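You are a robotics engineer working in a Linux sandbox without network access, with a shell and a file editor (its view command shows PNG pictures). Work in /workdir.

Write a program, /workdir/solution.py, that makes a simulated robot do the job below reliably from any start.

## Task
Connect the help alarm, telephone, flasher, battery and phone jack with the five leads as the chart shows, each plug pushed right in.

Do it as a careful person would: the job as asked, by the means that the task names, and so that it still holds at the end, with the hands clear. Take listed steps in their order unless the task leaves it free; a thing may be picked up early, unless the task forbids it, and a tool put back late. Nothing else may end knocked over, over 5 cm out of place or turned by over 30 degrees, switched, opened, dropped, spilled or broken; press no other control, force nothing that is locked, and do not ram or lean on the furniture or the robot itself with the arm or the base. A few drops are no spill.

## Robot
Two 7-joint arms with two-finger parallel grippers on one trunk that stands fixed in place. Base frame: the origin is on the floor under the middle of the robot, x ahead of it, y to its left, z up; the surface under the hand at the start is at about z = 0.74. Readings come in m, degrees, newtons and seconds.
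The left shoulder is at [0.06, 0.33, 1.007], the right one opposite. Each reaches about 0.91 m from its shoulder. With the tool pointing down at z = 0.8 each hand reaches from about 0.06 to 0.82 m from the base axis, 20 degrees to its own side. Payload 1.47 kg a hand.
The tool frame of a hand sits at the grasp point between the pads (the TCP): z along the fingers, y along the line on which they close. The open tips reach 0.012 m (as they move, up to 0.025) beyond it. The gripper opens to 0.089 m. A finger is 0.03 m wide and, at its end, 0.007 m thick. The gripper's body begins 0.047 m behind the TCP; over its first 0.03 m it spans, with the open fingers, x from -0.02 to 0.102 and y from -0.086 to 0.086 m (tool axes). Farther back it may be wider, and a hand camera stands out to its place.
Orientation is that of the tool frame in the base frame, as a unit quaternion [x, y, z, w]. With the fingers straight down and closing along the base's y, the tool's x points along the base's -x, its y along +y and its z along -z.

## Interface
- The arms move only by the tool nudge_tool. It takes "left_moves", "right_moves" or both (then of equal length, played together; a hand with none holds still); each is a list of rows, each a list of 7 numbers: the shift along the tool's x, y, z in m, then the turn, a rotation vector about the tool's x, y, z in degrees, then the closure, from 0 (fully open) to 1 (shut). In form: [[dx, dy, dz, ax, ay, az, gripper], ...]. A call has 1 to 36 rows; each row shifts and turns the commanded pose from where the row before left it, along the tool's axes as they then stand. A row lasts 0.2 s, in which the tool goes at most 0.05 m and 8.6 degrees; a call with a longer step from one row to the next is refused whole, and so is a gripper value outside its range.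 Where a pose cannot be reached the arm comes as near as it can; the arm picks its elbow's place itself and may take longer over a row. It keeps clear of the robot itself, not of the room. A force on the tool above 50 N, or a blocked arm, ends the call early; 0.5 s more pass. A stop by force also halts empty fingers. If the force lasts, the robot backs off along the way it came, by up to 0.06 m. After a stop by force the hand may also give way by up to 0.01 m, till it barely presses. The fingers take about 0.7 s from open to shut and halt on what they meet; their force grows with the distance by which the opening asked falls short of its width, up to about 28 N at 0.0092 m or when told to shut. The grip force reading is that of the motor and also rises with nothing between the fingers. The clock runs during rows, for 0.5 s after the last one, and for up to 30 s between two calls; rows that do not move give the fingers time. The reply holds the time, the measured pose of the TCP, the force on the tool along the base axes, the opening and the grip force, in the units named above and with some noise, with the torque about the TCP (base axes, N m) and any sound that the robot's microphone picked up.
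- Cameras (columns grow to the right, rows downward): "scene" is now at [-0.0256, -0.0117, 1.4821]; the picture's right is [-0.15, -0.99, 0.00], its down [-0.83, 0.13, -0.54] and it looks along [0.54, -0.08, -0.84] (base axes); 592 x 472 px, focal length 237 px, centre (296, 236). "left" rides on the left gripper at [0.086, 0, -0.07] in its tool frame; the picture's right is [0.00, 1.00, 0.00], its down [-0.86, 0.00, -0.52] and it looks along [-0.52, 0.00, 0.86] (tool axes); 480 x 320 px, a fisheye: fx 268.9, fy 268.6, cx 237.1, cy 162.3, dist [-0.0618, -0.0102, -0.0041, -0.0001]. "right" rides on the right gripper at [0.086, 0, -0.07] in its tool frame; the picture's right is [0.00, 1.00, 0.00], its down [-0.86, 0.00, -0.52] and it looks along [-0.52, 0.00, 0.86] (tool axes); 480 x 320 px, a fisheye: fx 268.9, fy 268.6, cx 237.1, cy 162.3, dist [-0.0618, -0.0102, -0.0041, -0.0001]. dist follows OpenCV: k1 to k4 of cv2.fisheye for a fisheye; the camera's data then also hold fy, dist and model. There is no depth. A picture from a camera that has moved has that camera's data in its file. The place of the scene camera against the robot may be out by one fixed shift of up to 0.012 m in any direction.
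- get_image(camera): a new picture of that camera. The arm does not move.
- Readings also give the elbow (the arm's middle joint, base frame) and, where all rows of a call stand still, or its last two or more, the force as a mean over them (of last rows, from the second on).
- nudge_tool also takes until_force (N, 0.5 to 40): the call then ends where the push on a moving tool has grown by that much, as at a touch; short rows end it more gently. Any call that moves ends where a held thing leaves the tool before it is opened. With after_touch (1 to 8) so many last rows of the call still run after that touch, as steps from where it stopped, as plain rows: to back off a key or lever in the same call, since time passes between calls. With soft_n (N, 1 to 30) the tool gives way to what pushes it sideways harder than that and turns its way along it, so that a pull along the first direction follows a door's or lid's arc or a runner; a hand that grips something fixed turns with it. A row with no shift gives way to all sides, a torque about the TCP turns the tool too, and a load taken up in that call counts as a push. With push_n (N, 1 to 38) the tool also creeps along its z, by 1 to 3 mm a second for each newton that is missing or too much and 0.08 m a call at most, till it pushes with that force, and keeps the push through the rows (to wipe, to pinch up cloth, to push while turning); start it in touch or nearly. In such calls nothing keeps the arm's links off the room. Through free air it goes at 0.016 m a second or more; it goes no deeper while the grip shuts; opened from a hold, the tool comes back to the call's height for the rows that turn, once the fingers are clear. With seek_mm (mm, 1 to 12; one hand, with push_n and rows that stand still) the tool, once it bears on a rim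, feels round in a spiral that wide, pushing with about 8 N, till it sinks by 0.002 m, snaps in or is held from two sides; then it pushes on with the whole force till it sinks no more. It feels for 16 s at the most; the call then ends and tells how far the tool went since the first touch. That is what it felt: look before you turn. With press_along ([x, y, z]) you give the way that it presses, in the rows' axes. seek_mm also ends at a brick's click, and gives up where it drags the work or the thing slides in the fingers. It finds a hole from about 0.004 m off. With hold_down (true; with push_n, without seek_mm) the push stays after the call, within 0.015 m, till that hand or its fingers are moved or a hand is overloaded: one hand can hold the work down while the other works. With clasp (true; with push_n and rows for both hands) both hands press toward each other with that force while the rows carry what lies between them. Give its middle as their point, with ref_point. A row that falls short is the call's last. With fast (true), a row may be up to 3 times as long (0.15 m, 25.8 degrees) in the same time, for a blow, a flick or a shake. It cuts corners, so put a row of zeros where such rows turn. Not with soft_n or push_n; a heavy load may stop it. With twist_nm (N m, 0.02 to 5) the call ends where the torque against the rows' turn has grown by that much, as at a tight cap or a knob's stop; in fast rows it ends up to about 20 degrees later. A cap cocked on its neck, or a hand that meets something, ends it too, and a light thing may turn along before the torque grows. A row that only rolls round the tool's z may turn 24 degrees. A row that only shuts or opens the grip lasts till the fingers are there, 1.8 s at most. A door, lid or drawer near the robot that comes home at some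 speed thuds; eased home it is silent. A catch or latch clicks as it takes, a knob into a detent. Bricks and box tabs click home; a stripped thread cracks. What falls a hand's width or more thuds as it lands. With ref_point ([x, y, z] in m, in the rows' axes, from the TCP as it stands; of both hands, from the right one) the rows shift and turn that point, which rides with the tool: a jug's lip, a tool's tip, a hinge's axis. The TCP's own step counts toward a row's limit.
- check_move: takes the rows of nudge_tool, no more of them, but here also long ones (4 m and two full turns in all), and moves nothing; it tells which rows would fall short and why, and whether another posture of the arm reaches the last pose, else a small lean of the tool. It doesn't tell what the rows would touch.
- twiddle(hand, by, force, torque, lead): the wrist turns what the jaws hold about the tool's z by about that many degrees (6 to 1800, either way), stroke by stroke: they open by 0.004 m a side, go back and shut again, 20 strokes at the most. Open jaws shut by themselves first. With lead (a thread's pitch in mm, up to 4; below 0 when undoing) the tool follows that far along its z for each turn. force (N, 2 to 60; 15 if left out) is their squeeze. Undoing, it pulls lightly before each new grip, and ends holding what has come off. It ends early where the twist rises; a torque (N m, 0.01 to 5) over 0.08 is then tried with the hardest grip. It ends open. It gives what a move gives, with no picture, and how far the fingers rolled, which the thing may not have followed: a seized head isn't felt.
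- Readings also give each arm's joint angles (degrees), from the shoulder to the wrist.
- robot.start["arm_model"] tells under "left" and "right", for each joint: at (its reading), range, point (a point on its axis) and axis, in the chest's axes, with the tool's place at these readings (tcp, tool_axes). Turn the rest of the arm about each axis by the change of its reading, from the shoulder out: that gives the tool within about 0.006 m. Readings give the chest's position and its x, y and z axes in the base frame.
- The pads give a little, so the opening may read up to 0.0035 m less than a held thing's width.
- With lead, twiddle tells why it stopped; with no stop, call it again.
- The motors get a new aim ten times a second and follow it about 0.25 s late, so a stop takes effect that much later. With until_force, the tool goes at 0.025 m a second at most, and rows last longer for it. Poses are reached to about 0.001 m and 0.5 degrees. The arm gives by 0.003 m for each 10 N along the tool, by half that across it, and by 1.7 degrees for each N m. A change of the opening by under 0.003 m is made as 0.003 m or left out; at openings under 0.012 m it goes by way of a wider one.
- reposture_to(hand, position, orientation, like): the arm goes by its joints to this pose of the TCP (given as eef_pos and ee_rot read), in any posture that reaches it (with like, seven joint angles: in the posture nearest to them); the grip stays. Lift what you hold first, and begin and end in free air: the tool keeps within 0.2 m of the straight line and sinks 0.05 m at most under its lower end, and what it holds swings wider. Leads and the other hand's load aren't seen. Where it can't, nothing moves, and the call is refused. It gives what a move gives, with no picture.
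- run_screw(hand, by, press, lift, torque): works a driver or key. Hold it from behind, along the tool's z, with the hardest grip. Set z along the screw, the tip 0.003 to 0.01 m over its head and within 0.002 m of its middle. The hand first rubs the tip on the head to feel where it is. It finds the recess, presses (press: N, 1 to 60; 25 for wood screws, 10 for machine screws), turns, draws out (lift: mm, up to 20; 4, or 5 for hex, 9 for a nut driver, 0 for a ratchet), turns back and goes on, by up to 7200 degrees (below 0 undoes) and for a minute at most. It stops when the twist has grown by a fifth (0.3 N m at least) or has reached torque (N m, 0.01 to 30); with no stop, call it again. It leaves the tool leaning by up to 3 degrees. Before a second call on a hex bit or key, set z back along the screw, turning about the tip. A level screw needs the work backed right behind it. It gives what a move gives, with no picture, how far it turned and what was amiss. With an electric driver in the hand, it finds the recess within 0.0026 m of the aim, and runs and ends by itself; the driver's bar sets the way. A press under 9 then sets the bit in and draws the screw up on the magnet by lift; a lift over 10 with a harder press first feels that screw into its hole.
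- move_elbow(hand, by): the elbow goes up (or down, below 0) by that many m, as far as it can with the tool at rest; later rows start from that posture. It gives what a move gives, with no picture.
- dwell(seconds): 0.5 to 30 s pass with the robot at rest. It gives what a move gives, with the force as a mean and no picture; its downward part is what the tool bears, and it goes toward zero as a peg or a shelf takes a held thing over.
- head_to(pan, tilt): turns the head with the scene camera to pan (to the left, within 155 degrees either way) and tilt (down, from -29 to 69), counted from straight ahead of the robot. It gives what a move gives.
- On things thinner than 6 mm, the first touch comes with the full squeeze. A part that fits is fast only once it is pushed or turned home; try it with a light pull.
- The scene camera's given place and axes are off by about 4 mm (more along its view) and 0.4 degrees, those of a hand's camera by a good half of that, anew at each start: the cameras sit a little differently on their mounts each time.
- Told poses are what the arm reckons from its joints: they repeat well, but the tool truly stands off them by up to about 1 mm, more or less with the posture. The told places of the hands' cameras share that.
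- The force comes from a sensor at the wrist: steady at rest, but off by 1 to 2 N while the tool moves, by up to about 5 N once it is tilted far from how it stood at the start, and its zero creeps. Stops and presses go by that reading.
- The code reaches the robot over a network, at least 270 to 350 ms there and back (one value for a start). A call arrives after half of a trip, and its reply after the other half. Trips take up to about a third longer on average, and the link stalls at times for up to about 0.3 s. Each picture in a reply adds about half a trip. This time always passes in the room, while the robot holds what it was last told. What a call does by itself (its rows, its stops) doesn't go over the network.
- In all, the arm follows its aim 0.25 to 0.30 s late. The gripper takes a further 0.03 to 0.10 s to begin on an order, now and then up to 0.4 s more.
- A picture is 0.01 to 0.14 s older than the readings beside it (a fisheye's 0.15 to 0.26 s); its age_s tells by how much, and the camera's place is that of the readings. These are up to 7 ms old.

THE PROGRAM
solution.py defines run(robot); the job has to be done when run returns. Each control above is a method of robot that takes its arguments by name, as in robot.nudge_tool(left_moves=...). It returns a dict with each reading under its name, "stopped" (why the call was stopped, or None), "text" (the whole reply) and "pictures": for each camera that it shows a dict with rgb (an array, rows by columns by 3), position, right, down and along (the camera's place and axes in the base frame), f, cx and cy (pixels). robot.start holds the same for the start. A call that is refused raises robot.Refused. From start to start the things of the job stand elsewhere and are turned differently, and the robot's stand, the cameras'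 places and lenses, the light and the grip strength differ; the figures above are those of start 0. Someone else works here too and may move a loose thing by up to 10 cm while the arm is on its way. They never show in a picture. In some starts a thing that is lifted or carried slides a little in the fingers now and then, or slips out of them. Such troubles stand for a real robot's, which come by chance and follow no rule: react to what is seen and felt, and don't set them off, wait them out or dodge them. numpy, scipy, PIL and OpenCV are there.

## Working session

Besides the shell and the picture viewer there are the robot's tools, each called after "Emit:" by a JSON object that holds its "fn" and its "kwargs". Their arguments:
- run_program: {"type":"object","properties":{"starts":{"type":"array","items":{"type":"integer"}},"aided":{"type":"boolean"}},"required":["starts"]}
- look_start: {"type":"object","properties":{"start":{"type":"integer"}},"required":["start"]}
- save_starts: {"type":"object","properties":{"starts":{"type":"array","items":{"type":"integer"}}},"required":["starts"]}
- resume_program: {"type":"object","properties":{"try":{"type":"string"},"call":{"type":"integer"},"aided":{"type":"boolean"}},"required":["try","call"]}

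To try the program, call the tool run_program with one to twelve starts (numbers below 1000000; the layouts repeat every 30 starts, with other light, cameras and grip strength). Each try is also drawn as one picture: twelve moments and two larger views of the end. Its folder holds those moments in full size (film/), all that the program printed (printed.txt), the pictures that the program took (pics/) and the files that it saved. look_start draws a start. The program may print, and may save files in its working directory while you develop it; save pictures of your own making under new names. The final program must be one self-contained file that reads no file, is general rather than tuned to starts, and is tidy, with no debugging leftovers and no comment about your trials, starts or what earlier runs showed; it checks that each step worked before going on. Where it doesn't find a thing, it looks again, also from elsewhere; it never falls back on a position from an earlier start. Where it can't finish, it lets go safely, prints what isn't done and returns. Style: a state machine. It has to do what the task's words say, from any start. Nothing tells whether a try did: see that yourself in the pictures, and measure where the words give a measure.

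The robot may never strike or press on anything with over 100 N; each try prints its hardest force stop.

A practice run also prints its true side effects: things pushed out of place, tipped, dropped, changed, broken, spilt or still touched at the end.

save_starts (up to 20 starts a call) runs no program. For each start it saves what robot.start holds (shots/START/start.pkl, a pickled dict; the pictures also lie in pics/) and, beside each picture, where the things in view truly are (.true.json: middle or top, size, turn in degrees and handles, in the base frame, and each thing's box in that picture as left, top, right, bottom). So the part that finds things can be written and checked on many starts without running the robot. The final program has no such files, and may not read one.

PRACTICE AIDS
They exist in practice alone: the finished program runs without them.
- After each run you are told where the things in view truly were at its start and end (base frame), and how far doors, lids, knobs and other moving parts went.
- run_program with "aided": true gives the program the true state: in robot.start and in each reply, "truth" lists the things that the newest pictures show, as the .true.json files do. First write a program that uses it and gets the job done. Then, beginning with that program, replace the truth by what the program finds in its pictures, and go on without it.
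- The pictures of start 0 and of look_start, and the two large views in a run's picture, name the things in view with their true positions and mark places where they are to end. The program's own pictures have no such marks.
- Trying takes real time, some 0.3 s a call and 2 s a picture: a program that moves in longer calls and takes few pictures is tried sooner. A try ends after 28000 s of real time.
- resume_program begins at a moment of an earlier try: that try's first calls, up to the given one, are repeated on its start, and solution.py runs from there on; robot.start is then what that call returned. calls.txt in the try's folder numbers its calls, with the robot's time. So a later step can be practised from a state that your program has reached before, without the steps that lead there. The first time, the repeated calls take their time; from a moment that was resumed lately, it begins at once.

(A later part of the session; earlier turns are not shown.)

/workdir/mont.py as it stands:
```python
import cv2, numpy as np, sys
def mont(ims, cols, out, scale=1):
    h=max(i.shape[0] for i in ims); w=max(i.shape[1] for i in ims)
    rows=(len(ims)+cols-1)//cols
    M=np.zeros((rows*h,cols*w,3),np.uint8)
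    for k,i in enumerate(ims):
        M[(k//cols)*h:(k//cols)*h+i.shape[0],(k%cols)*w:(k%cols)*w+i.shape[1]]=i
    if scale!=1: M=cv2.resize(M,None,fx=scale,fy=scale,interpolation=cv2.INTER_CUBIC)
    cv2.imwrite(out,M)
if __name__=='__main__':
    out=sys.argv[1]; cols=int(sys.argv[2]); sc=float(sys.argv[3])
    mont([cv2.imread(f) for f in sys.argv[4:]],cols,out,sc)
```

View /workdir/v/a.png

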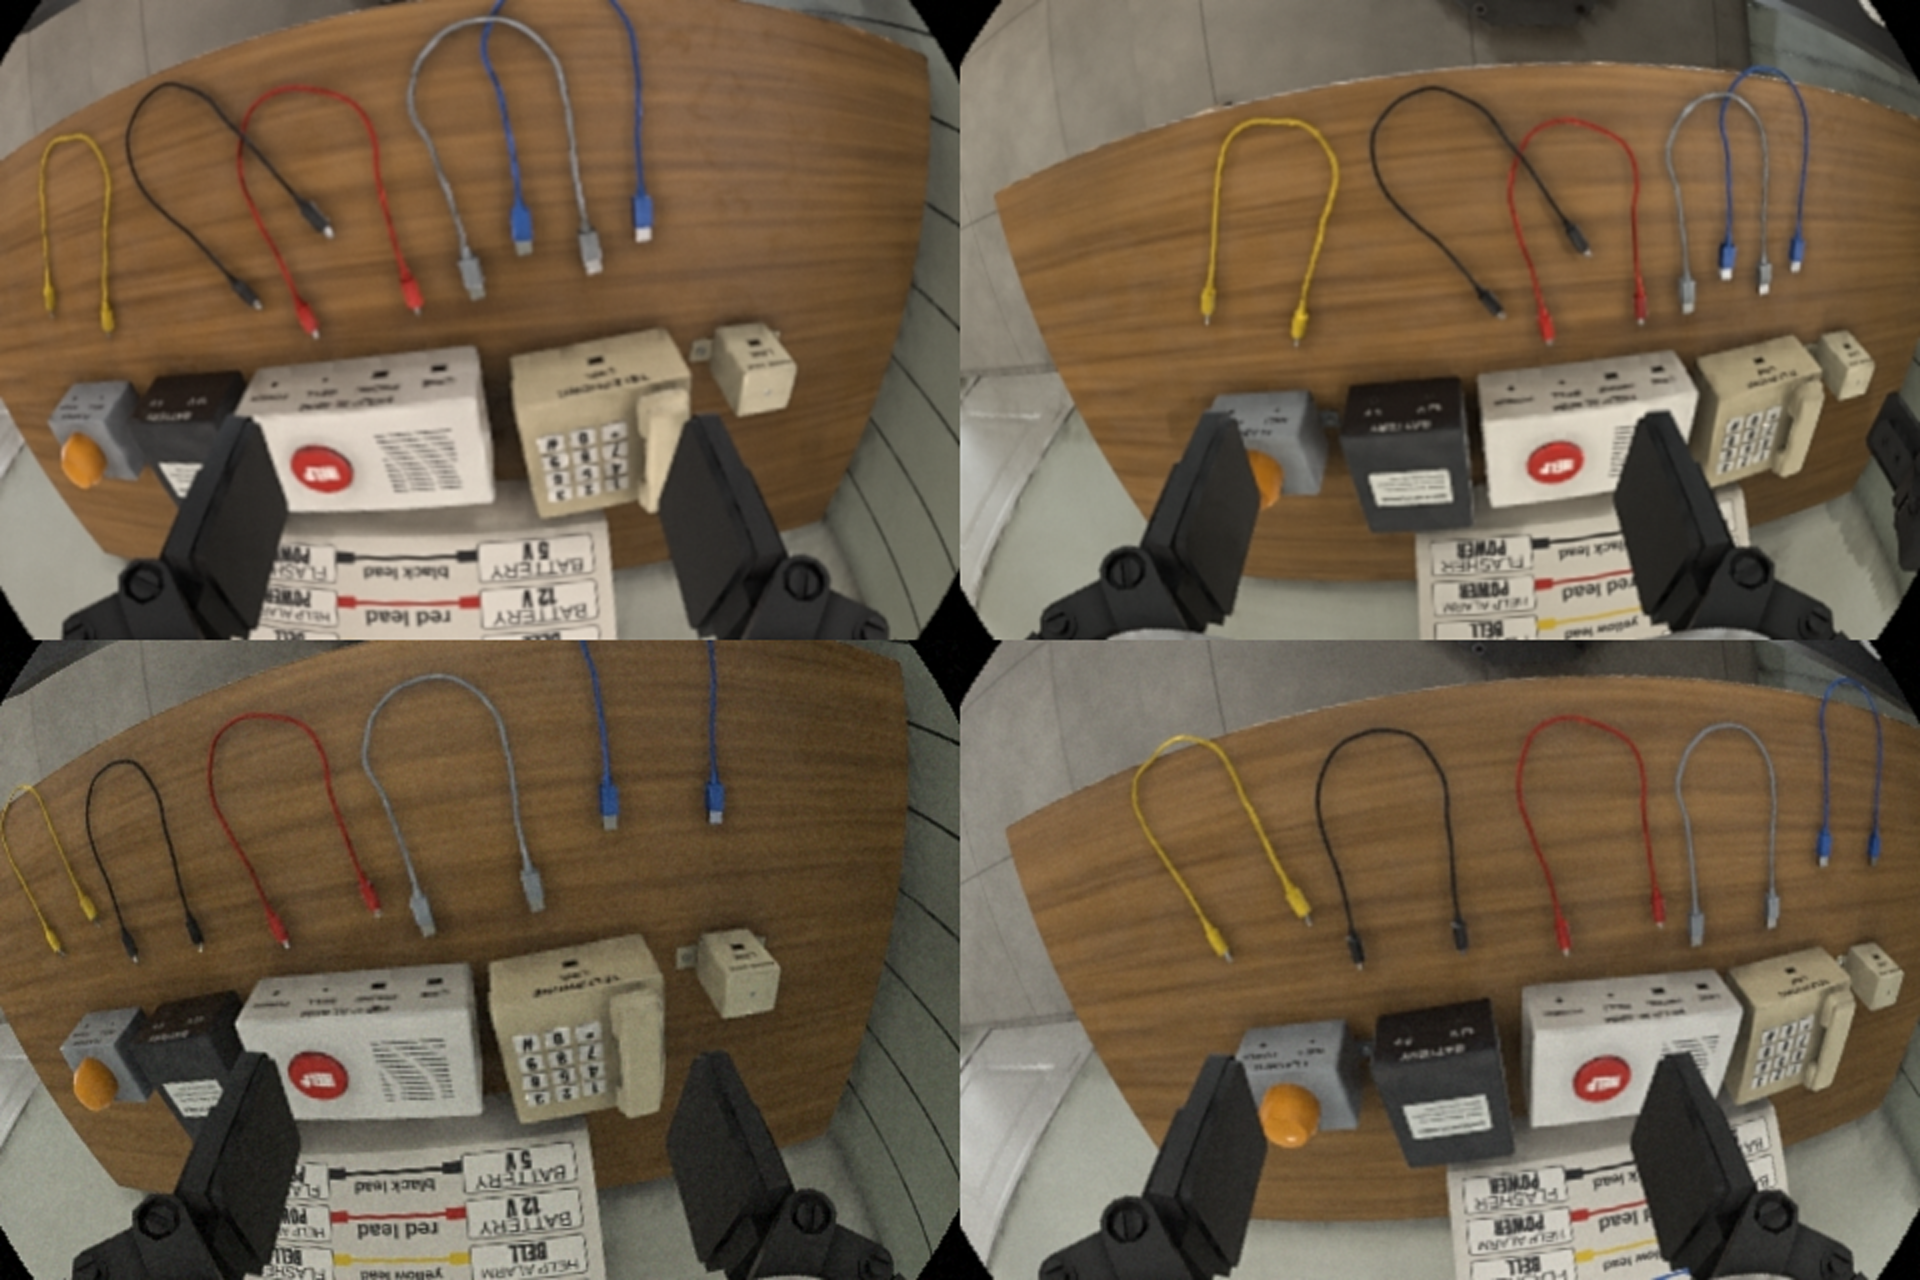

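View /workdir/v/b.png

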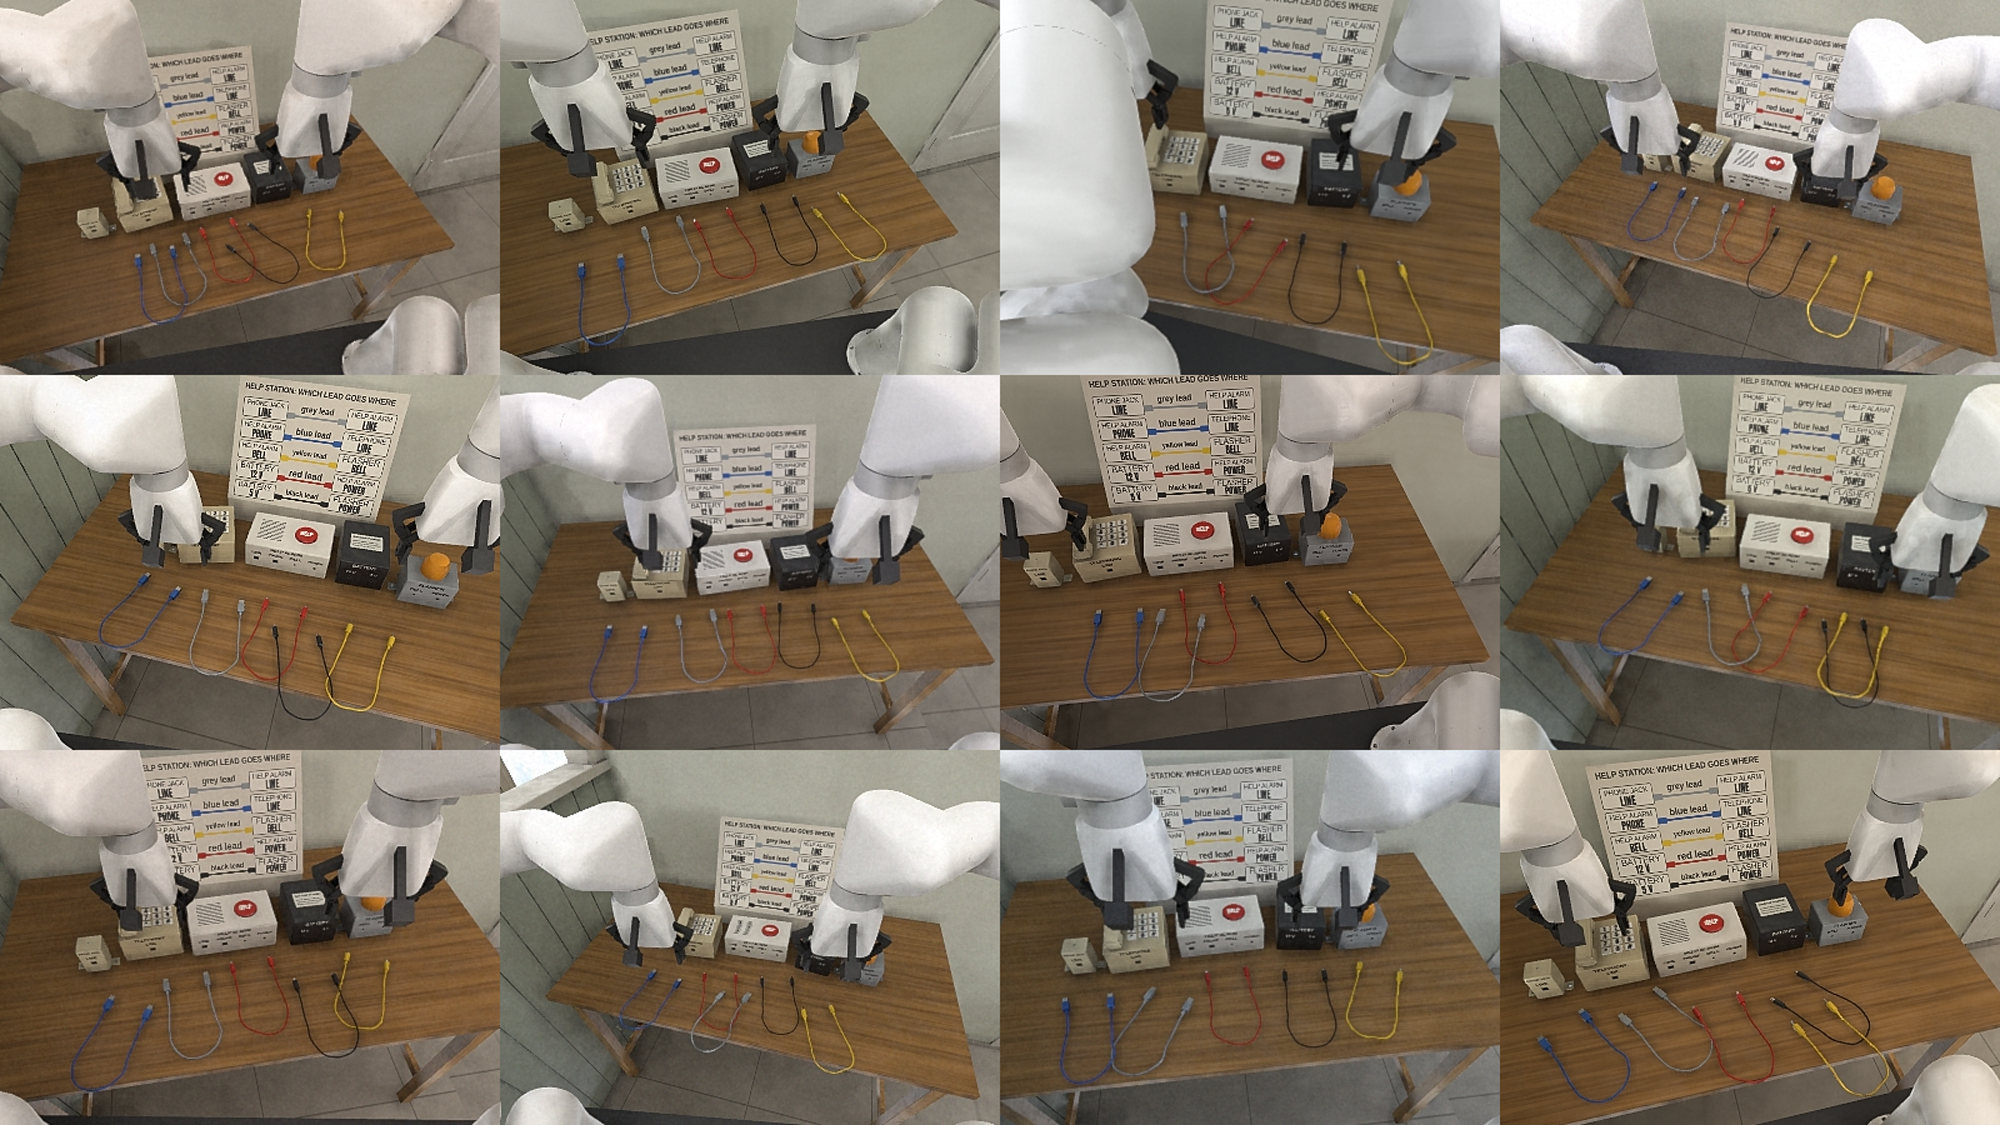

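```bash
cd /workdir; python3 - <<'E'
import cv2
from mont import mont
ims=[cv2.imread(f'shots/{i}/pics/000_scene.png')[20:340,90:490] for i in range(12,30)]
mont(ims,5,'v/b.png',1.0)
import json,numpy as np
for i in range(30):
    T={}
    for c in ['scene','left','right']:
        for t in json.load(open(f'shots/{i}/pics/000_{c}.true.json'))['things']:
            T[(t['name'],tuple(t['centre']))]=t
    names=sorted(set(k[0] for k in T))
    print(i,' '.join(f"{t['name'][:3]}({t['centre'][0]:.2f},{t['centre'][1]:.2f},{t['yaw']+90:.0f})" for t in T.values() if 'lead' not in t['name']), set(t['centre'][2] for t in T.values() if 'plug' in t['name']),set(t.get('tilt') for t in T.values() if 'plug' in t['name']))
print(names)
E
```

```text
0 gre(0.47,0.17,15) gre(0.49,0.07,15) blu(0.44,0.21,8) blu(0.45,0.12,8) yel(0.53,-0.32,-16) yel(0.50,-0.41,-16) red(0.51,0.02,14) red(0.53,-0.07,18) bla(0.44,-0.05,38) bla(0.51,-0.13,39) big(0.63,0.20,12) {0.746} {90}
1 gre(0.46,0.19,14) gre(0.49,0.09,14) blu(0.37,0.35,7) blu(0.38,0.25,7) yel(0.47,-0.30,24) yel(0.51,-0.39,24) red(0.47,0.04,18) red(0.50,-0.05,18) bla(0.50,-0.15,8) bla(0.52,-0.25,8) big(0.60,0.24,13) {0.746} {90}
2 gre(0.40,0.29,25) gre(0.45,0.20,22) blu(0.39,0.46,-20) blu(0.35,0.36,-20) yel(0.36,-0.15,22) yel(0.40,-0.25,22) red(0.43,0.13,-18) red(0.39,0.04,-21) bla(0.42,-0.01,0) bla(0.42,-0.11,0) bac(0.61,-0.05,10) {0.746, 0.747} {89, 90}
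3 gre(0.61,0.21,-10) gre(0.60,0.11,-10) blu(0.67,0.36,-12) blu(0.65,0.26,-12) yel(0.44,-0.20,-25) yel(0.40,-0.29,-25) red(0.62,0.07,-12) red(0.60,-0.03,-11) bla(0.52,-0.04,-19) bla(0.48,-0.13,-26) bac(0.72,-0.18,-9) {0.746} {90}
4 gre(0.54,0.20,4) gre(0.52,0.10,4) blu(0.58,0.37,-21) blu(0.54,0.28,-22) yel(0.49,-0.17,-18) yel(0.47,-0.26,-22) red(0.54,0.04,-10) red(0.53,-0.05,-11) bla(0.46,0.01,13) bla(0.45,-0.09,13) big(0.74,0.23,9) {0.746, 0.747} {89, 90}
5 gre(0.53,0.19,12) gre(0.55,0.09,12) blu(0.49,0.39,-2) blu(0.49,0.28,-2) yel(0.52,-0.26,15) yel(0.54,-0.35,15) red(0.55,0.04,8) red(0.56,-0.06,8) bla(0.57,-0.10,-4) bla(0.57,-0.20,-4) big(0.69,0.25,1) {0.746} {90}
6 gre(0.45,0.13,-17) gre(0.42,0.03,-15) blu(0.47,0.28,-5) blu(0.46,0.18,-5) yel(0.40,-0.26,23) yel(0.44,-0.35,23) red(0.51,0.07,5) red(0.52,-0.02,5) bla(0.46,-0.10,19) bla(0.50,-0.20,19) big(0.67,0.26,6) {0.746, 0.747} {89, 90}
7 gre(0.55,0.19,18) gre(0.58,0.10,17) blu(0.57,0.35,-22) blu(0.54,0.26,-22) yel(0.54,-0.15,-17) yel(0.51,-0.24,-16) red(0.57,0.04,-21) red(0.54,-0.05,-21) bla(0.50,-0.10,7) bla(0.52,-0.20,9) bac(0.71,-0.20,-4) {0.746, 0.747} {88, 90}
8 gre(0.47,0.21,13) gre(0.50,0.12,13) blu(0.42,0.34,-15) blu(0.40,0.25,-15) yel(0.57,-0.24,-16) yel(0.54,-0.34,-16) red(0.53,0.05,12) red(0.55,-0.04,12) bla(0.48,-0.10,11) bla(0.50,-0.20,10) big(0.64,0.27,11) {0.746, 0.747} {89, 90}
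9 gre(0.53,0.13,-30) gre(0.53,0.05,-25) blu(0.60,0.38,-19) blu(0.57,0.28,-19) yel(0.49,-0.13,8) yel(0.51,-0.22,15) red(0.61,0.20,6) red(0.61,0.09,6) bla(0.60,-0.00,5) bla(0.61,-0.10,4) {0.747, 0.746} {89, 90}
10 gre(0.50,0.23,-23) gre(0.47,0.14,-22) blu(0.47,0.43,19) blu(0.49,0.32,12) yel(0.58,-0.30,-20) yel(0.55,-0.39,-20) red(0.55,0.09,10) red(0.57,-0.01,10) bla(0.56,-0.10,0) bla(0.56,-0.20,0) bac(0.72,-0.15,-2) {0.746} {90}
11 gre(0.45,0.14,34) gre(0.50,0.05,35) blu(0.43,0.31,31) blu(0.48,0.23,31) yel(0.34,-0.23,22) yel(0.38,-0.32,21) red(0.43,-0.02,17) red(0.45,-0.12,10) bla(0.42,-0.21,40) bla(0.48,-0.29,40) big(0.63,0.15,2) {0.746, 0.747} {88, 89, 90}
12 gre(0.63,0.18,-14) gre(0.61,0.09,-14) blu(0.66,0.38,-5) blu(0.65,0.28,-5) yel(0.49,-0.17,-2) yel(0.48,-0.27,-5) red(0.63,0.14,-1) red(0.62,0.04,-1) bla(0.56,-0.10,14) bla(0.59,-0.20,14) hel(0.75,-0.02,-15) {0.746, 0.747} {90}
13 gre(0.62,0.22,-29) gre(0.56,0.13,-32) blu(0.54,0.37,13) blu(0.56,0.28,14) yel(0.60,-0.23,5) yel(0.61,-0.33,5) red(0.63,0.08,-23) red(0.59,-0.01,-23) bla(0.50,0.05,3) bla(0.51,-0.05,1) {0.746, 0.747} {88, 90}
14 gre(0.43,0.14,-4) gre(0.43,0.04,-4) blu(0.45,0.36,6) blu(0.46,0.26,6) yel(0.41,-0.31,3) yel(0.42,-0.40,3) red(0.53,0.03,-1) red(0.53,-0.07,-1) bla(0.42,-0.12,3) bla(0.42,-0.22,3) big(0.64,0.21,6) {0.746} {90}
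15 gre(0.45,0.14,-4) gre(0.46,0.04,-9) blu(0.40,0.29,20) blu(0.42,0.19,24) yel(0.44,-0.31,21) yel(0.47,-0.41,21) red(0.48,0.09,6) red(0.50,-0.01,6) bla(0.51,-0.16,-12) bla(0.48,-0.26,-12) bac(0.66,-0.23,0) {0.746, 0.747} {90}
16 gre(0.47,0.13,-5) gre(0.46,0.04,-11) blu(0.50,0.31,-11) blu(0.48,0.21,-11) yel(0.54,-0.39,-33) yel(0.48,-0.48,-33) red(0.52,0.00,-11) red(0.50,-0.10,-11) bla(0.47,-0.17,-8) bla(0.46,-0.27,-8) bac(0.67,-0.25,0) {0.746} {90}
17 gre(0.60,0.28,1) gre(0.56,0.17,-2) blu(0.51,0.30,10) blu(0.52,0.21,6) yel(0.56,-0.16,-1) yel(0.55,-0.26,-2) red(0.58,0.08,21) red(0.62,-0.01,21) bla(0.58,-0.09,16) bla(0.63,-0.18,26) {0.746} {90}
18 gre(0.49,0.23,-16) gre(0.47,0.13,-16) blu(0.55,0.41,-23) blu(0.51,0.32,-23) yel(0.42,-0.21,-21) yel(0.39,-0.30,-21) red(0.55,0.12,-38) red(0.48,0.04,-38) bla(0.42,0.06,17) bla(0.45,-0.04,17) bac(0.67,-0.13,-8) {0.746} {90}
19 gre(0.67,0.22,-29) gre(0.62,0.14,-29) blu(0.68,0.42,-4) blu(0.68,0.33,-4) yel(0.50,-0.12,-33) yel(0.45,-0.21,-33) red(0.63,0.08,-26) red(0.58,-0.01,-26) bla(0.59,-0.12,-29) bla(0.54,-0.21,-29) big(0.81,0.22,-13) {0.746} {90}
20 gre(0.47,0.18,3) gre(0.48,0.08,2) blu(0.39,0.26,7) blu(0.39,0.15,5) yel(0.49,-0.27,-24) yel(0.45,-0.36,-23) red(0.46,0.03,21) red(0.49,-0.06,21) bla(0.41,-0.13,33) bla(0.46,-0.20,25) big(0.61,0.23,6) {0.746, 0.747} {89, 90}
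21 gre(0.66,0.22,-5) gre(0.65,0.12,-5) blu(0.68,0.37,-24) blu(0.63,0.28,-24) yel(0.49,-0.26,-47) yel(0.42,-0.33,-47) red(0.58,0.07,19) red(0.61,-0.02,19) bla(0.60,-0.17,-10) bla(0.58,-0.27,-10) bac(0.72,-0.20,-8) {0.746} {90}
22 gre(0.47,0.23,-26) gre(0.42,0.14,-26) blu(0.54,0.45,-9) blu(0.52,0.35,-9) yel(0.46,-0.22,2) yel(0.47,-0.32,2) red(0.44,0.09,14) red(0.47,-0.01,14) bla(0.48,-0.05,8) bla(0.50,-0.15,8) big(0.65,0.26,-3) {0.746} {90}
23 gre(0.44,0.17,3) gre(0.44,0.07,2) blu(0.45,0.33,-4) blu(0.44,0.23,-4) yel(0.42,-0.33,34) yel(0.47,-0.42,34) red(0.46,0.11,10) red(0.47,0.01,10) bla(0.40,-0.12,-14) bla(0.37,-0.22,-14) bac(0.59,-0.23,3) {0.746} {90}
24 gre(0.48,0.07,-5) gre(0.47,-0.03,-1) blu(0.48,0.21,-32) blu(0.43,0.12,-32) yel(0.46,-0.32,-28) yel(0.42,-0.40,-28) red(0.47,0.01,21) red(0.50,-0.08,18) bla(0.47,-0.14,-27) bla(0.44,-0.23,-30) big(0.69,0.18,-1) {0.746, 0.747} {88, 90}
25 gre(0.48,0.18,2) gre(0.50,0.08,-1) blu(0.44,0.27,-6) blu(0.43,0.17,-4) yel(0.44,-0.35,14) yel(0.47,-0.44,14) red(0.55,0.10,-18) red(0.51,0.01,-11) bla(0.51,-0.18,-22) bla(0.47,-0.28,-22) bac(0.64,-0.24,-7) {0.746} {90}
26 gre(0.38,0.03,0) gre(0.38,-0.07,0) blu(0.51,0.14,-2) blu(0.51,0.04,-2) yel(0.44,-0.37,-24) yel(0.40,-0.46,-29) red(0.42,-0.03,22) red(0.45,-0.12,22) bla(0.34,-0.18,25) bla(0.38,-0.27,20) big(0.63,0.12,-6) {0.746, 0.747} {88, 90}
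27 gre(0.47,0.37,22) gre(0.51,0.29,15) blu(0.39,0.51,-23) blu(0.35,0.42,-23) yel(0.42,-0.03,36) yel(0.48,-0.11,36) red(0.44,0.32,31) red(0.49,0.23,31) bla(0.52,0.17,-17) bla(0.49,0.07,-17) big(0.59,0.44,13) {0.746, 0.747} {88, 90}
28 gre(0.57,0.20,9) gre(0.58,0.10,14) blu(0.53,0.34,25) blu(0.57,0.26,24) yel(0.73,-0.27,-16) yel(0.71,-0.36,-16) red(0.63,0.07,-3) red(0.62,-0.03,-4) bla(0.63,0.01,3) bla(0.63,-0.09,3) big(0.72,0.27,12) {0.746, 0.747} {88, 90}
29 gre(0.46,0.30,-14) gre(0.43,0.20,-15) blu(0.34,0.37,22) blu(0.38,0.27,24) yel(0.40,-0.16,-13) yel(0.41,-0.25,-7) red(0.47,0.14,4) red(0.47,0.04,4) bla(0.39,0.00,25) bla(0.43,-0.09,24) bac(0.66,-0.06,10) {0.746, 0.747} {89, 90}
['backup power pack', 'black lead', 'black plug', 'blue lead', 'blue plug', 'grey lead', 'grey plug', 'red lead', 'red plug', 'yellow lead', 'yellow plug']
```

View /workdir/v/b.png

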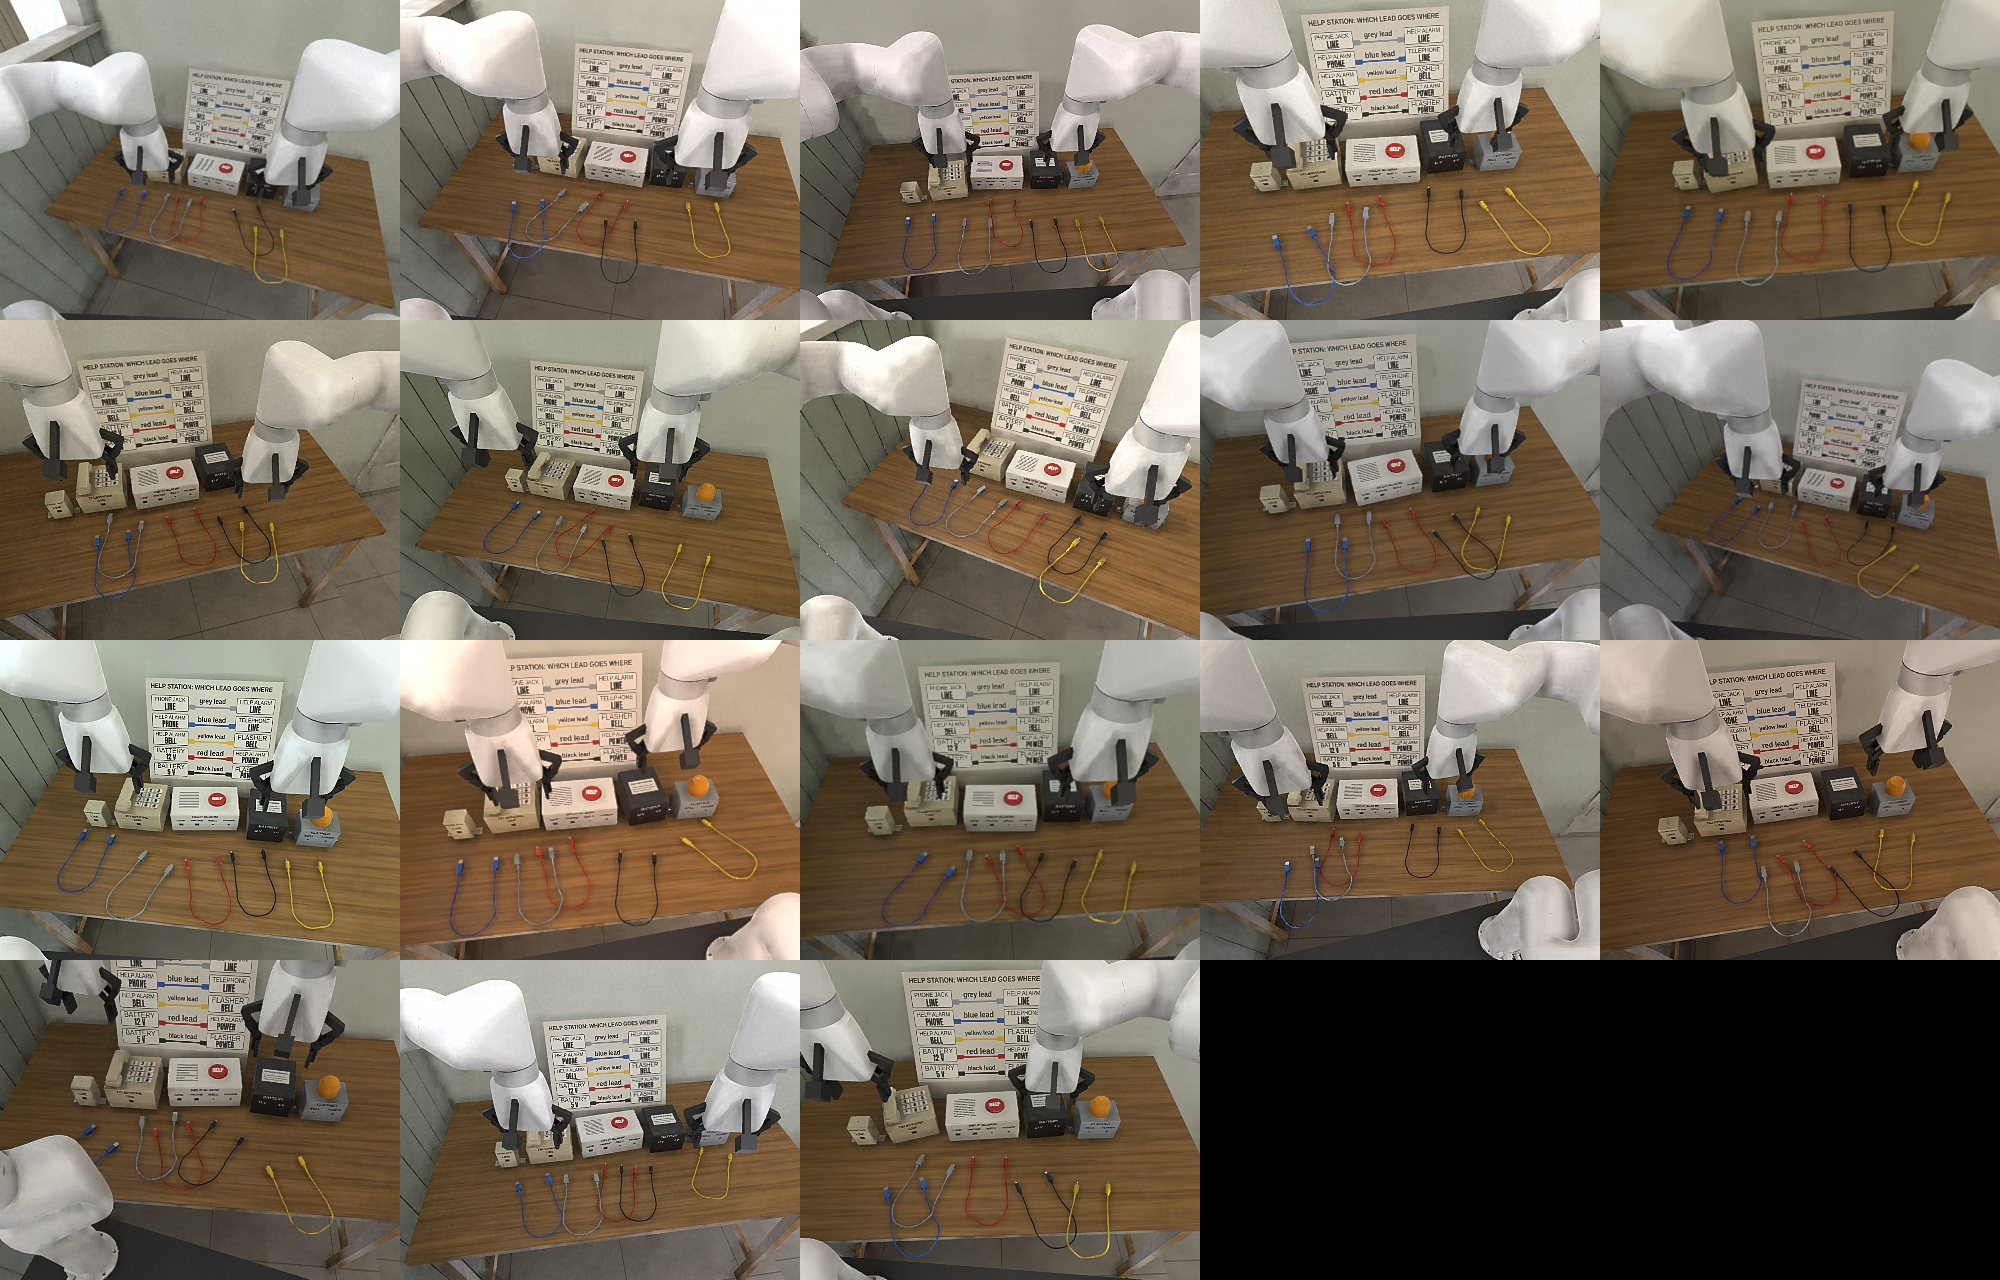

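```bash
cd /workdir; cat > lib.py <<'E'
import numpy as np, pickle, time
from scipy.spatial.transform import Rotation as Rot
def Rz(d): return Rot.from_euler('z',d,degrees=True).as_matrix()
def tool_R(yaw,pitch):
    t=np.radians(pitch)
    return Rz(yaw)@np.array([[-np.cos(t),0,np.sin(t)],[0,1,0],[-np.sin(t),0,-np.cos(t)]])
class B:
    def __init__(s,robot):
        s.r=robot; s.last=robot.start; s.g={'left':0,'right':0}; s.log=[]
    def pose(s,h):
        return np.array(s.last[h+'_eef_pos']),Rot.from_quat(s.last[h+'_ee_rot']).as_matrix()
    def rows(s,h,p,R,g=None,step=0.04,ang=7,start=None):
        p0,R0=start or s.pose(h)
        if g is not None: s.g[h]=g
        rv=Rot.from_matrix(R0.T@R).as_rotvec()
        n=int(max(1,np.ceil(np.linalg.norm(p-p0)/step),np.ceil(np.degrees(np.linalg.norm(rv))/ang)))
        out=[]
        for i in range(n):
            Ri=R0@Rot.from_rotvec(rv*i/n).as_matrix()
            out.append([float(x) for x in [*(Ri.T@(p-p0)/n),*np.degrees(rv/n),s.g[h]]])
        return out
    def call(s,name,**k):
        t=time.time()
        r=getattr(s.r,name)(**k)
        if 'left_eef_pos' in r: s.last=r
        s.log.append((name,k,r))
        print(name,'real %.1f'%(time.time()-t),'pics',list(r.get('pictures',{})),'stopped',r.get('stopped'))
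        return r
    def move(s,h,p,R,g=None,step=0.04,**k):
        r=s.call('nudge_tool',**{h+'_moves':s.rows(h,np.array(p),R,g,step)},**k)
        print('  want',np.round(p,4),'got',r[h+'_eef_pos'],'F',r[h+'_contact_force'],'q',r[h+'_joint angles'],'w',r[h+'_width'],'t',r['t'])
        return r
    def save(s,n='log.pkl'): pickle.dump(s.log,open(n,'wb'))
E
cat lib.py > solution.py; cat >> solution.py <<'E'
def run(robot):
    b=B(robot)
    print(robot.start.keys())
    print(robot.start.get('truth'))
    r=b.move('left',[0.47,0.15,0.90],tool_R(12,15)); print(r['text']); print(r.keys())
    r=b.move('left',[0.50,0.17,0.80],tool_R(12,15))
    r=b.call('get_image',camera='left'); print(r['text']); print(r.keys())
    r=b.move('left',[0.50,0.32,0.80],tool_R(12,15))
    r=b.move('left',[0.53,0.03,0.80],tool_R(12,15))
    r=b.move('left',[0.45,0.115,0.78],tool_R(8,10))
    r=b.move('left',[0.436,0.214,0.78],tool_R(8,10))
    r=b.move('left',[0.40,0.3,0.95],tool_R(0,10))
    r=b.move('right',[0.52,-0.10,0.90],tool_R(12,15))
    r=b.move('right',[0.55,-0.05,0.80],tool_R(12,15))
    r=b.move('right',[0.57,-0.19,0.80],tool_R(12,15))
    r=b.move('right',[0.59,-0.32,0.80],tool_R(12,15))
    r=b.move('right',[0.53,-0.319,0.78],tool_R(-16,10))
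    r=b.move('right',[0.532,-0.074,0.78],tool_R(18,10))
    r=b.call('check_move',right_moves=b.rows('right',np.array([0.8,-0.4,0.77]),tool_R(-20,15))); print(r)
    r=b.call('dwell',seconds=0.5); print(r['text'])
    b.save()
E
```

```text
(no output)
```

Emit:
{"fn": "run_program", "kwargs": {"starts": [0], "aided": true}}

```text
start 0: the program ran to its end; ended at 28 s after 16 calls; force stops 0; side effects: none; picture: runs/003_start0/film.png
truly, at the start (base frame, m): grey lead middle [0.36, 0.093, 0.744]; grey plug middle [0.466, 0.172, 0.746], turned -75.0 degrees; grey plug middle [0.491, 0.075, 0.746], turned -75.0 degrees; blue lead middle [0.322, 0.147, 0.743]; blue plug middle [0.436, 0.214, 0.746], turned -82.0 degrees; blue plug middle [0.45, 0.115, 0.746], turned -82.0 degrees; yellow lead middle [0.4, -0.333, 0.743]; yellow plug middle [0.532, -0.319, 0.746], turned -106.0 degrees; yellow plug middle [0.504, -0.415, 0.746], turned -106.0 degrees; red lead middle [0.404, -0.056, 0.743]; red plug middle [0.508, 0.024, 0.746], turned -76.0 degrees; red plug middle [0.532, -0.074, 0.746], turned -72.0 degrees; black lead middle [0.379, -0.169, 0.744]; black plug middle [0.438, -0.053, 0.746], turned -52.0 degrees; black plug middle [0.506, -0.131, 0.746], turned -51.0 degrees; big button telephone middle [0.634, 0.197, 0.795], turned -78.0 degrees
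truly, at the end (base frame, m): grey lead middle [0.36, 0.093, 0.744]; grey plug middle [0.466, 0.172, 0.746], turned -75.0 degrees; grey plug middle [0.491, 0.075, 0.746], turned -75.0 degrees; blue lead middle [0.322, 0.147, 0.743]; blue plug middle [0.436, 0.214, 0.746], turned -82.0 degrees; blue plug middle [0.45, 0.115, 0.746], turned -82.0 degrees; yellow lead middle [0.4, -0.333, 0.743]; red lead middle [0.404, -0.056, 0.743]; red plug middle [0.508, 0.024, 0.746], turned -76.0 degrees; red plug middle [0.532, -0.074, 0.746], turned -72.0 degrees; black lead middle [0.379, -0.169, 0.744]; black plug middle [0.438, -0.053, 0.746], turned -52.0 degrees; black plug middle [0.506, -0.131, 0.746], turned -51.0 degrees; help alarm unit middle [0.642, -0.022, 0.785], turned -83.0 degrees; backup power pack middle [0.679, -0.208, 0.784], turned -84.0 degrees; big button telephone middle [0.634, 0.197, 0.795], turned -78.0 degrees
: [0.015, 0.013, 0.049], 'yaw': -82.0, 'tilt': 90, 'foot_top_z': [0.74, 0.753]}, {'name': 'yellow lead', 'centre': [0.4, -0.333, 0.743], 'corners': [[0.482, -0.409, 0.746], [0.51, -0.313, 0.746], [0.354, -0.276, 0.742], [0.327, -0.352, 0.742]], 'top_z': 0.746}, {'name': 'yellow plug', 'centre': [0.532, -0.319, 0.746], 'size': [0.013, 0.013, 0.05], 'yaw': -106.0, 'tilt': 90, 'foot_top_z': [0.74, 0.753]}, {'name': 'yellow plug', 'centre': [0.504, -0.415, 0.746], 'size': [0.013, 0.013, 0.05], 'yaw': -106.0, 'tilt': 90, 'foot_top_z': [0.74, 0.753]}, {'name': 'red lead', 'centre': [0.404, -0.056, 0.743], 'corners': [[0.348, -0.105, 0.742], [0.513, -0.08, 0.746], [0.488, 0.019, 0.746], [0.341, -0.022, 0.742]], 'top_z': 0.746}, {'name': 'red plug', 'centre': [0.508, 0.024, 0.746], 'size': [0.013, 0.013, 0.046], 'yaw': -76.0, 'tilt': 90, 'foot_top_z':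 [0.74, 0.753]}, {'name': 'red plug', 'centre': [0.532, -0.074, 0.746], 'size': [0.013, 0.013, 0.046], 'yaw': -72.0, 'tilt': 90, 'foot_top_z': [0.74, 0.753]}, {'name': 'black lead', 'centre': [0.379, -0.169, 0.744], 'corners': [[0.35, -0.237, 0.742], [0.489, -0.144, 0.746], [0.421, -0.066, 0.746], [0.304, -0.181, 0.743]], 'top_z': 0.746}, {'name': 'black plug', 'centre': [0.438, -0.053, 0.746], 'size': [0.013, 0.013, 0.046], 'yaw': -52.0, 'tilt': 90, 'foot_top_z': [0.74, 0.753]}, {'name': 'black plug', 'centre': [0.506, -0.131, 0.746], 'size': [0.013, 0.013, 0.046], 'yaw': -51.0, 'tilt': 90, 'foot_top_z': [0.74, 0.753]}, {'name': 'help alarm unit', 'centre': [0.642, -0.022, 0.785], 'size': [0.22, 0.13, 0.089], 'yaw': -83.0, 'tilt': 0, 'foot_top_z': [0.74, 0.829]}], 'pictures': {}}
dwell real 0.9 pics [] stopped None
t: 27.8
left_eef_pos: [0.4004, 0.2997, 0.9495]
left_ee_rot: [0.0, 0.996, 0.0, 0.085]
left_contact_force: [0.0, -0.2, 0.1]
left_mean force: [0.0, -0.2, -0.01]
left_wrist_torque: [0.04, 0.0, -0.01]
left_width: 0.0888
left_finger_force: 0.1
left_joint angles: [17.6, -32.5, -11.3, 151.6, -9.4, 51.0, -167.2]
left_elbow: [-0.045, 0.374, 1.2821]
right_eef_pos: [0.5324, -0.0737, 0.7805]
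right_ee_rot: [-0.156, 0.984, 0.014, 0.088]
right_contact_force: [0.2, 0.1, 0.2]
right_mean force: [0.09, 0.27, 0.1]
right_wrist_torque: [-0.02, 0.04, 0.01]
right_width: 0.0888
right_finger_force: 0.1
right_joint angles: [-4.9, 28.9, 33.5, 120.8, -36.1, 28.7, -143.1]
right_elbow: [0.242, -0.316, 1.2419]
chest position: [-0.0, -0.0, 1.0071]
chest axes: [[1.0, 0.0, 0.0], [0.0, 1.0, 0.0], [0.0, 0.0, 1.0]]
head pan, tilt: [-8.8, 57.0]
```

```bash
cd /workdir; ls -R runs/003_start0 | head -90; cat runs/003_start0/calls.txt; cut -c1-260 runs/003_start0/printed.txt | head -90
```

```text
runs/003_start0:
calls.txt
film
film.png
log.pkl
pics
printed.txt
solution.py

runs/003_start0/film:
00_0s.png
01_0s.png
02_5s.png
03_5s.png
04_11s.png
05_11s.png
06_17s.png
07_17s.png
08_24s.png
09_24s.png
10_28s.png
11_28s.png

runs/003_start0/pics:
000_left.json
000_left.png
000_right.json
000_right.png
000_scene.json
000_scene.png
003_left.json
003_left.png
1 1.9 s nudge_tool
2 3.3 s nudge_tool
3 3.6 s get_image
4 5.3 s nudge_tool
5 7.7 s nudge_tool
6 9.1 s nudge_tool
7 10.5 s nudge_tool
8 12.5 s nudge_tool
9 14.9 s nudge_tool
10 17.1 s nudge_tool
11 19.5 s nudge_tool
12 21.2 s nudge_tool
13 23.8 s nudge_tool
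14 26.2 s nudge_tool
15 26.5 s check_move
16 27.8 s dwell
dict_keys(['stopped', 'text', 't', 'left_eef_pos', 'left_ee_rot', 'left_contact_force', 'left_wrist_torque', 'left_width', 'left_finger_force', 'left_joint angles', 'left_elbow', 'right_eef_pos', 'right_ee_rot', 'right_contact_force', 'right_wrist_torque', 'ri
[{'name': 'grey lead', 'centre': [0.36, 0.093, 0.744], 'corners': [[0.312, 0.039, 0.743], [0.469, 0.069, 0.746], [0.444, 0.166, 0.746], [0.287, 0.109, 0.746]], 'top_z': 0.746}, {'name': 'grey plug', 'centre': [0.466, 0.172, 0.746], 'size': [0.015, 0.013, 0.049
nudge_tool real 2.2 pics [] stopped None
  want [0.47 0.15 0.9 ] got [0.4698, 0.1497, 0.9007] F [-0.3, -0.1, 0.8] q [28.3, -6.0, -1.6, 139.0, -15.9, 36.3, -129.7] w 0.0888 t 1.9
t: 1.9
left_eef_pos: [0.4698, 0.1497, 0.9007]
left_ee_rot: [-0.1, 0.987, 0.014, 0.128]
left_contact_force: [-0.3, -0.1, 0.8]
left_wrist_torque: [0.01, -0.02, 0.0]
left_width: 0.0888
left_finger_force: 0.0
left_joint angles: [28.3, -6.0, -1.6, 139.0, -15.9, 36.3, -129.7]
left_elbow: [0.0801, 0.3209, 1.304]
right_eef_pos: [0.3461, -0.1821, 1.1192]
right_ee_rot: [0.0, 1.0, 0.0, 0.0]
right_contact_force: [0.3, 0.1, -0.1]
right_wrist_torque: [-0.02, 0.04, 0.0]
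right_width: 0.0888
right_finger_force: 0.0
right_joint angles: [62.8, -33.0, -24.2, 118.6, -12.9, 92.0, -138.3]
right_elbow: [0.0251, -0.4459, 1.2791]
left joints allow a turn about the tool's z of: [40.0, -310.0]
chest position: [-0.0, -0.0, 1.0071]
chest axes: [[1.0, 0.0, 0.0], [0.0, 1.0, 0.0], [0.0, 0.0, 1.0]]
head pan, tilt: [-8.8, 57.0]
dict_keys(['stopped', 'text', 't', 'left_eef_pos', 'left_ee_rot', 'left_contact_force', 'left_wrist_torque', 'left_width', 'left_finger_force', 'left_joint angles', 'left_elbow', 'right_eef_pos', 'right_ee_rot', 'right_contact_force', 'right_wrist_torque', 'ri
nudge_tool real 1.6 pics [] stopped None
  want [0.5  0.17 0.8 ] got [0.5007, 0.17, 0.7999] F [-0.1, -0.5, 0.4] q [25.0, 11.0, -4.5, 139.1, -23.5, 18.7, -125.5] w 0.0888 t 3.3
get_image real 1.2 pics ['left'] stopped None
taken
dict_keys(['stopped', 'text', 'taken', 'truth', 'pictures'])
nudge_tool real 1.4 pics [] stopped None
  want [0.5  0.32 0.8 ] got [0.499, 0.3205, 0.7992] F [-0.3, -0.6, 0.3] q [7.2, 6.2, -6.3, 147.7, -12.9, 11.7, -154.6] w 0.0888 t 5.3
nudge_tool real 2.3 pics [] stopped None
  want [0.53 0.03 0.8 ] got [0.5314, 0.0304, 0.7999] F [0.0, -0.2, 0.5] q [35.5, 24.7, -0.8, 117.0, -22.2, 29.8, -114.4] w 0.0888 t 7.7
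nudge_tool real 1.1 pics [] stopped None
  want [0.45  0.115 0.78 ] got [0.4491, 0.1143, 0.7807] F [-0.5, -0.4, -0.3] q [26.7, 11.6, 2.6, 140.9, -18.5, 20.2, -126.0] w 0.0888 t 9.1
nudge_tool real 1.0 pics [] stopped None
  want [0.436 0.214 0.78 ] got [0.4357, 0.2145, 0.7799] F [-0.2, 0.1, 0.1] q [17.1, 4.2, -0.3, 152.1, -16.5, 15.4, -139.5] w 0.0888 t 10.5
nudge_tool real 1.5 pics [] stopped None
  want [0.4  0.3  0.95] got [0.4004, 0.2998, 0.9499] F [-0.2, -0.3, 0.2] q [17.5, -32.6, -11.3, 151.7, -9.3, 50.9, -167.3] w 0.0888 t 12.5
nudge_tool real 2.7 pics [] stopped None
  want [ 0.52 -0.1   0.9 ] got [0.5201, -0.1007, 0.9002] F [0.2, 0.2, 0.2] q [65.3, 5.5, -38.1, 128.3, -1.2, 33.0, -163.3] w 0.0888 t 14.9
nudge_tool real 1.7 pics [] stopped None
  want [ 0.55 -0.05  0.8 ] got [0.5512, -0.0512, 0.8006] F [0.0, 0.1, 0.3] q [50.9, 25.6, -20.4, 120.1, 8.7, 21.7, -166.1] w 0.0888 t 17.1
nudge_tool real 1.8 pics [] stopped None
  want [ 0.57 -0.19  0.8 ] got [0.5694, -0.1876, 0.7998] F [0.6, 0.3, -0.1] q [15.5, 18.8, 0.1, 129.2, -3.1, 17.0, -173.5] w 0.0888 t 19.5
nudge_tool real 1.8 pics [] stopped None
  want [ 0.59 -0.32  0.8 ] got [0.5897, -0.3211, 0.8009] F [-0.1, -0.3, 0.0] q [-32.5, 22.4, 31.5, 127.6, -23.1, 20.0, -175.4] w 0.0888 t 21.2
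nudge_tool real 1.9 pics [] stopped None
  want [ 0.53  -0.319  0.78 ] got [0.5296, -0.3191, 0.7791] F [-0.1, 0.3, -0.1] q [-24.6, 16.7, 24.4, 136.2, -27.0, 20.8, -141.1] w 0.0888 t 23.8
nudge_tool real 2.2 pics [] stopped None
  want [ 0.532 -0.074  0.78 ] got [0.5311, -0.0725, 0.7806] F [-0.2, 0.9, 0.4] q [-4.8, 28.8, 33.5, 120.9, -36.2, 28.6, -143.0] w 0.0888 t 26.2
check_move real 0.2 pics [] stopped None
{'stopped': None, 'text': 'every row is in reach', 'every row is in reach': '', 'truth': [{'name': 'grey lead', 'centre': [0.36, 0.093, 0.744], 'corners': [[0.312, 0.039, 0.743], [0.469, 0.069, 0.746], [0.444, 0.166, 0.746], [0.287, 0.109, 0.746]], 'top_z': 0.
dwell real 0.9 pics [] stopped None
t: 27.8
left_eef_pos: [0.4004, 0.2997, 0.9495]
left_ee_rot: [0.0, 0.996, 0.0, 0.085]
left_contact_force: [0.0, -0.2, 0.1]
left_mean force: [0.0, -0.2, -0.01]
left_wrist_torque: [0.04, 0.0, -0.01]
left_width: 0.0888
left_finger_force: 0.1
left_joint angles: [17.6, -32.5, -11.3, 151.6, -9.4, 51.0, -167.2]
left_elbow: [-0.045, 0.374, 1.2821]
right_eef_pos: [0.5324, -0.0737, 0.7805]
right_ee_rot: [-0.156, 0.984, 0.014, 0.088]
right_contact_force: [0.2, 0.1, 0.2]
right_mean force: [0.09, 0.27, 0.1]
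right_wrist_torque: [-0.02, 0.04, 0.01]
right_width: 0.0888
right_finger_force: 0.1
right_joint angles: [-4.9, 28.9, 33.5, 120.8, -36.1, 28.7, -143.1]
right_elbow: [0.242, -0.316, 1.2419]
chest position: [-0.0, -0.0, 1.0071]
chest axes: [[1.0, 0.0, 0.0], [0.0, 1.0, 0.0], [0.0, 0.0, 1.0]]
head pan, tilt: [-8.8, 57.0]
```

```bash
cd /workdir; cat lib.py > solution.py; cat >> solution.py <<'E'
def run(robot):
    b=B(robot)
    def look(h,p,R):
        b.move(h,p,R); r=b.call('dwell',seconds=0.5); print(r[h+'_eef_pos']); b.call('get_image',camera=h)
    look('left',[0.47,0.15,0.90],tool_R(12,15))
    look('left',[0.53,0.175,0.80],tool_R(12,15))
    look('left',[0.52,0.33,0.80],tool_R(12,15))
    look('left',[0.53,0.03,0.80],tool_R(7,15))
    look('left',[0.45,0.115,0.775],tool_R(8,10))
    look('left',[0.436,0.214,0.775],tool_R(8,10))
    b.move('left',[0.40,0.3,0.95],tool_R(0,10))
    look('right',[0.52,-0.10,0.90],tool_R(12,15))
    look('right',[0.55,-0.08,0.80],tool_R(7,15))
    look('right',[0.57,-0.21,0.80],tool_R(6,15))
    look('right',[0.60,-0.34,0.80],tool_R(12,15))
    look('right',[0.53,-0.319,0.775],tool_R(-16,10))
    look('right',[0.532,-0.074,0.775],tool_R(18,10))
    b.save()
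E
```

```text
(no output)
```

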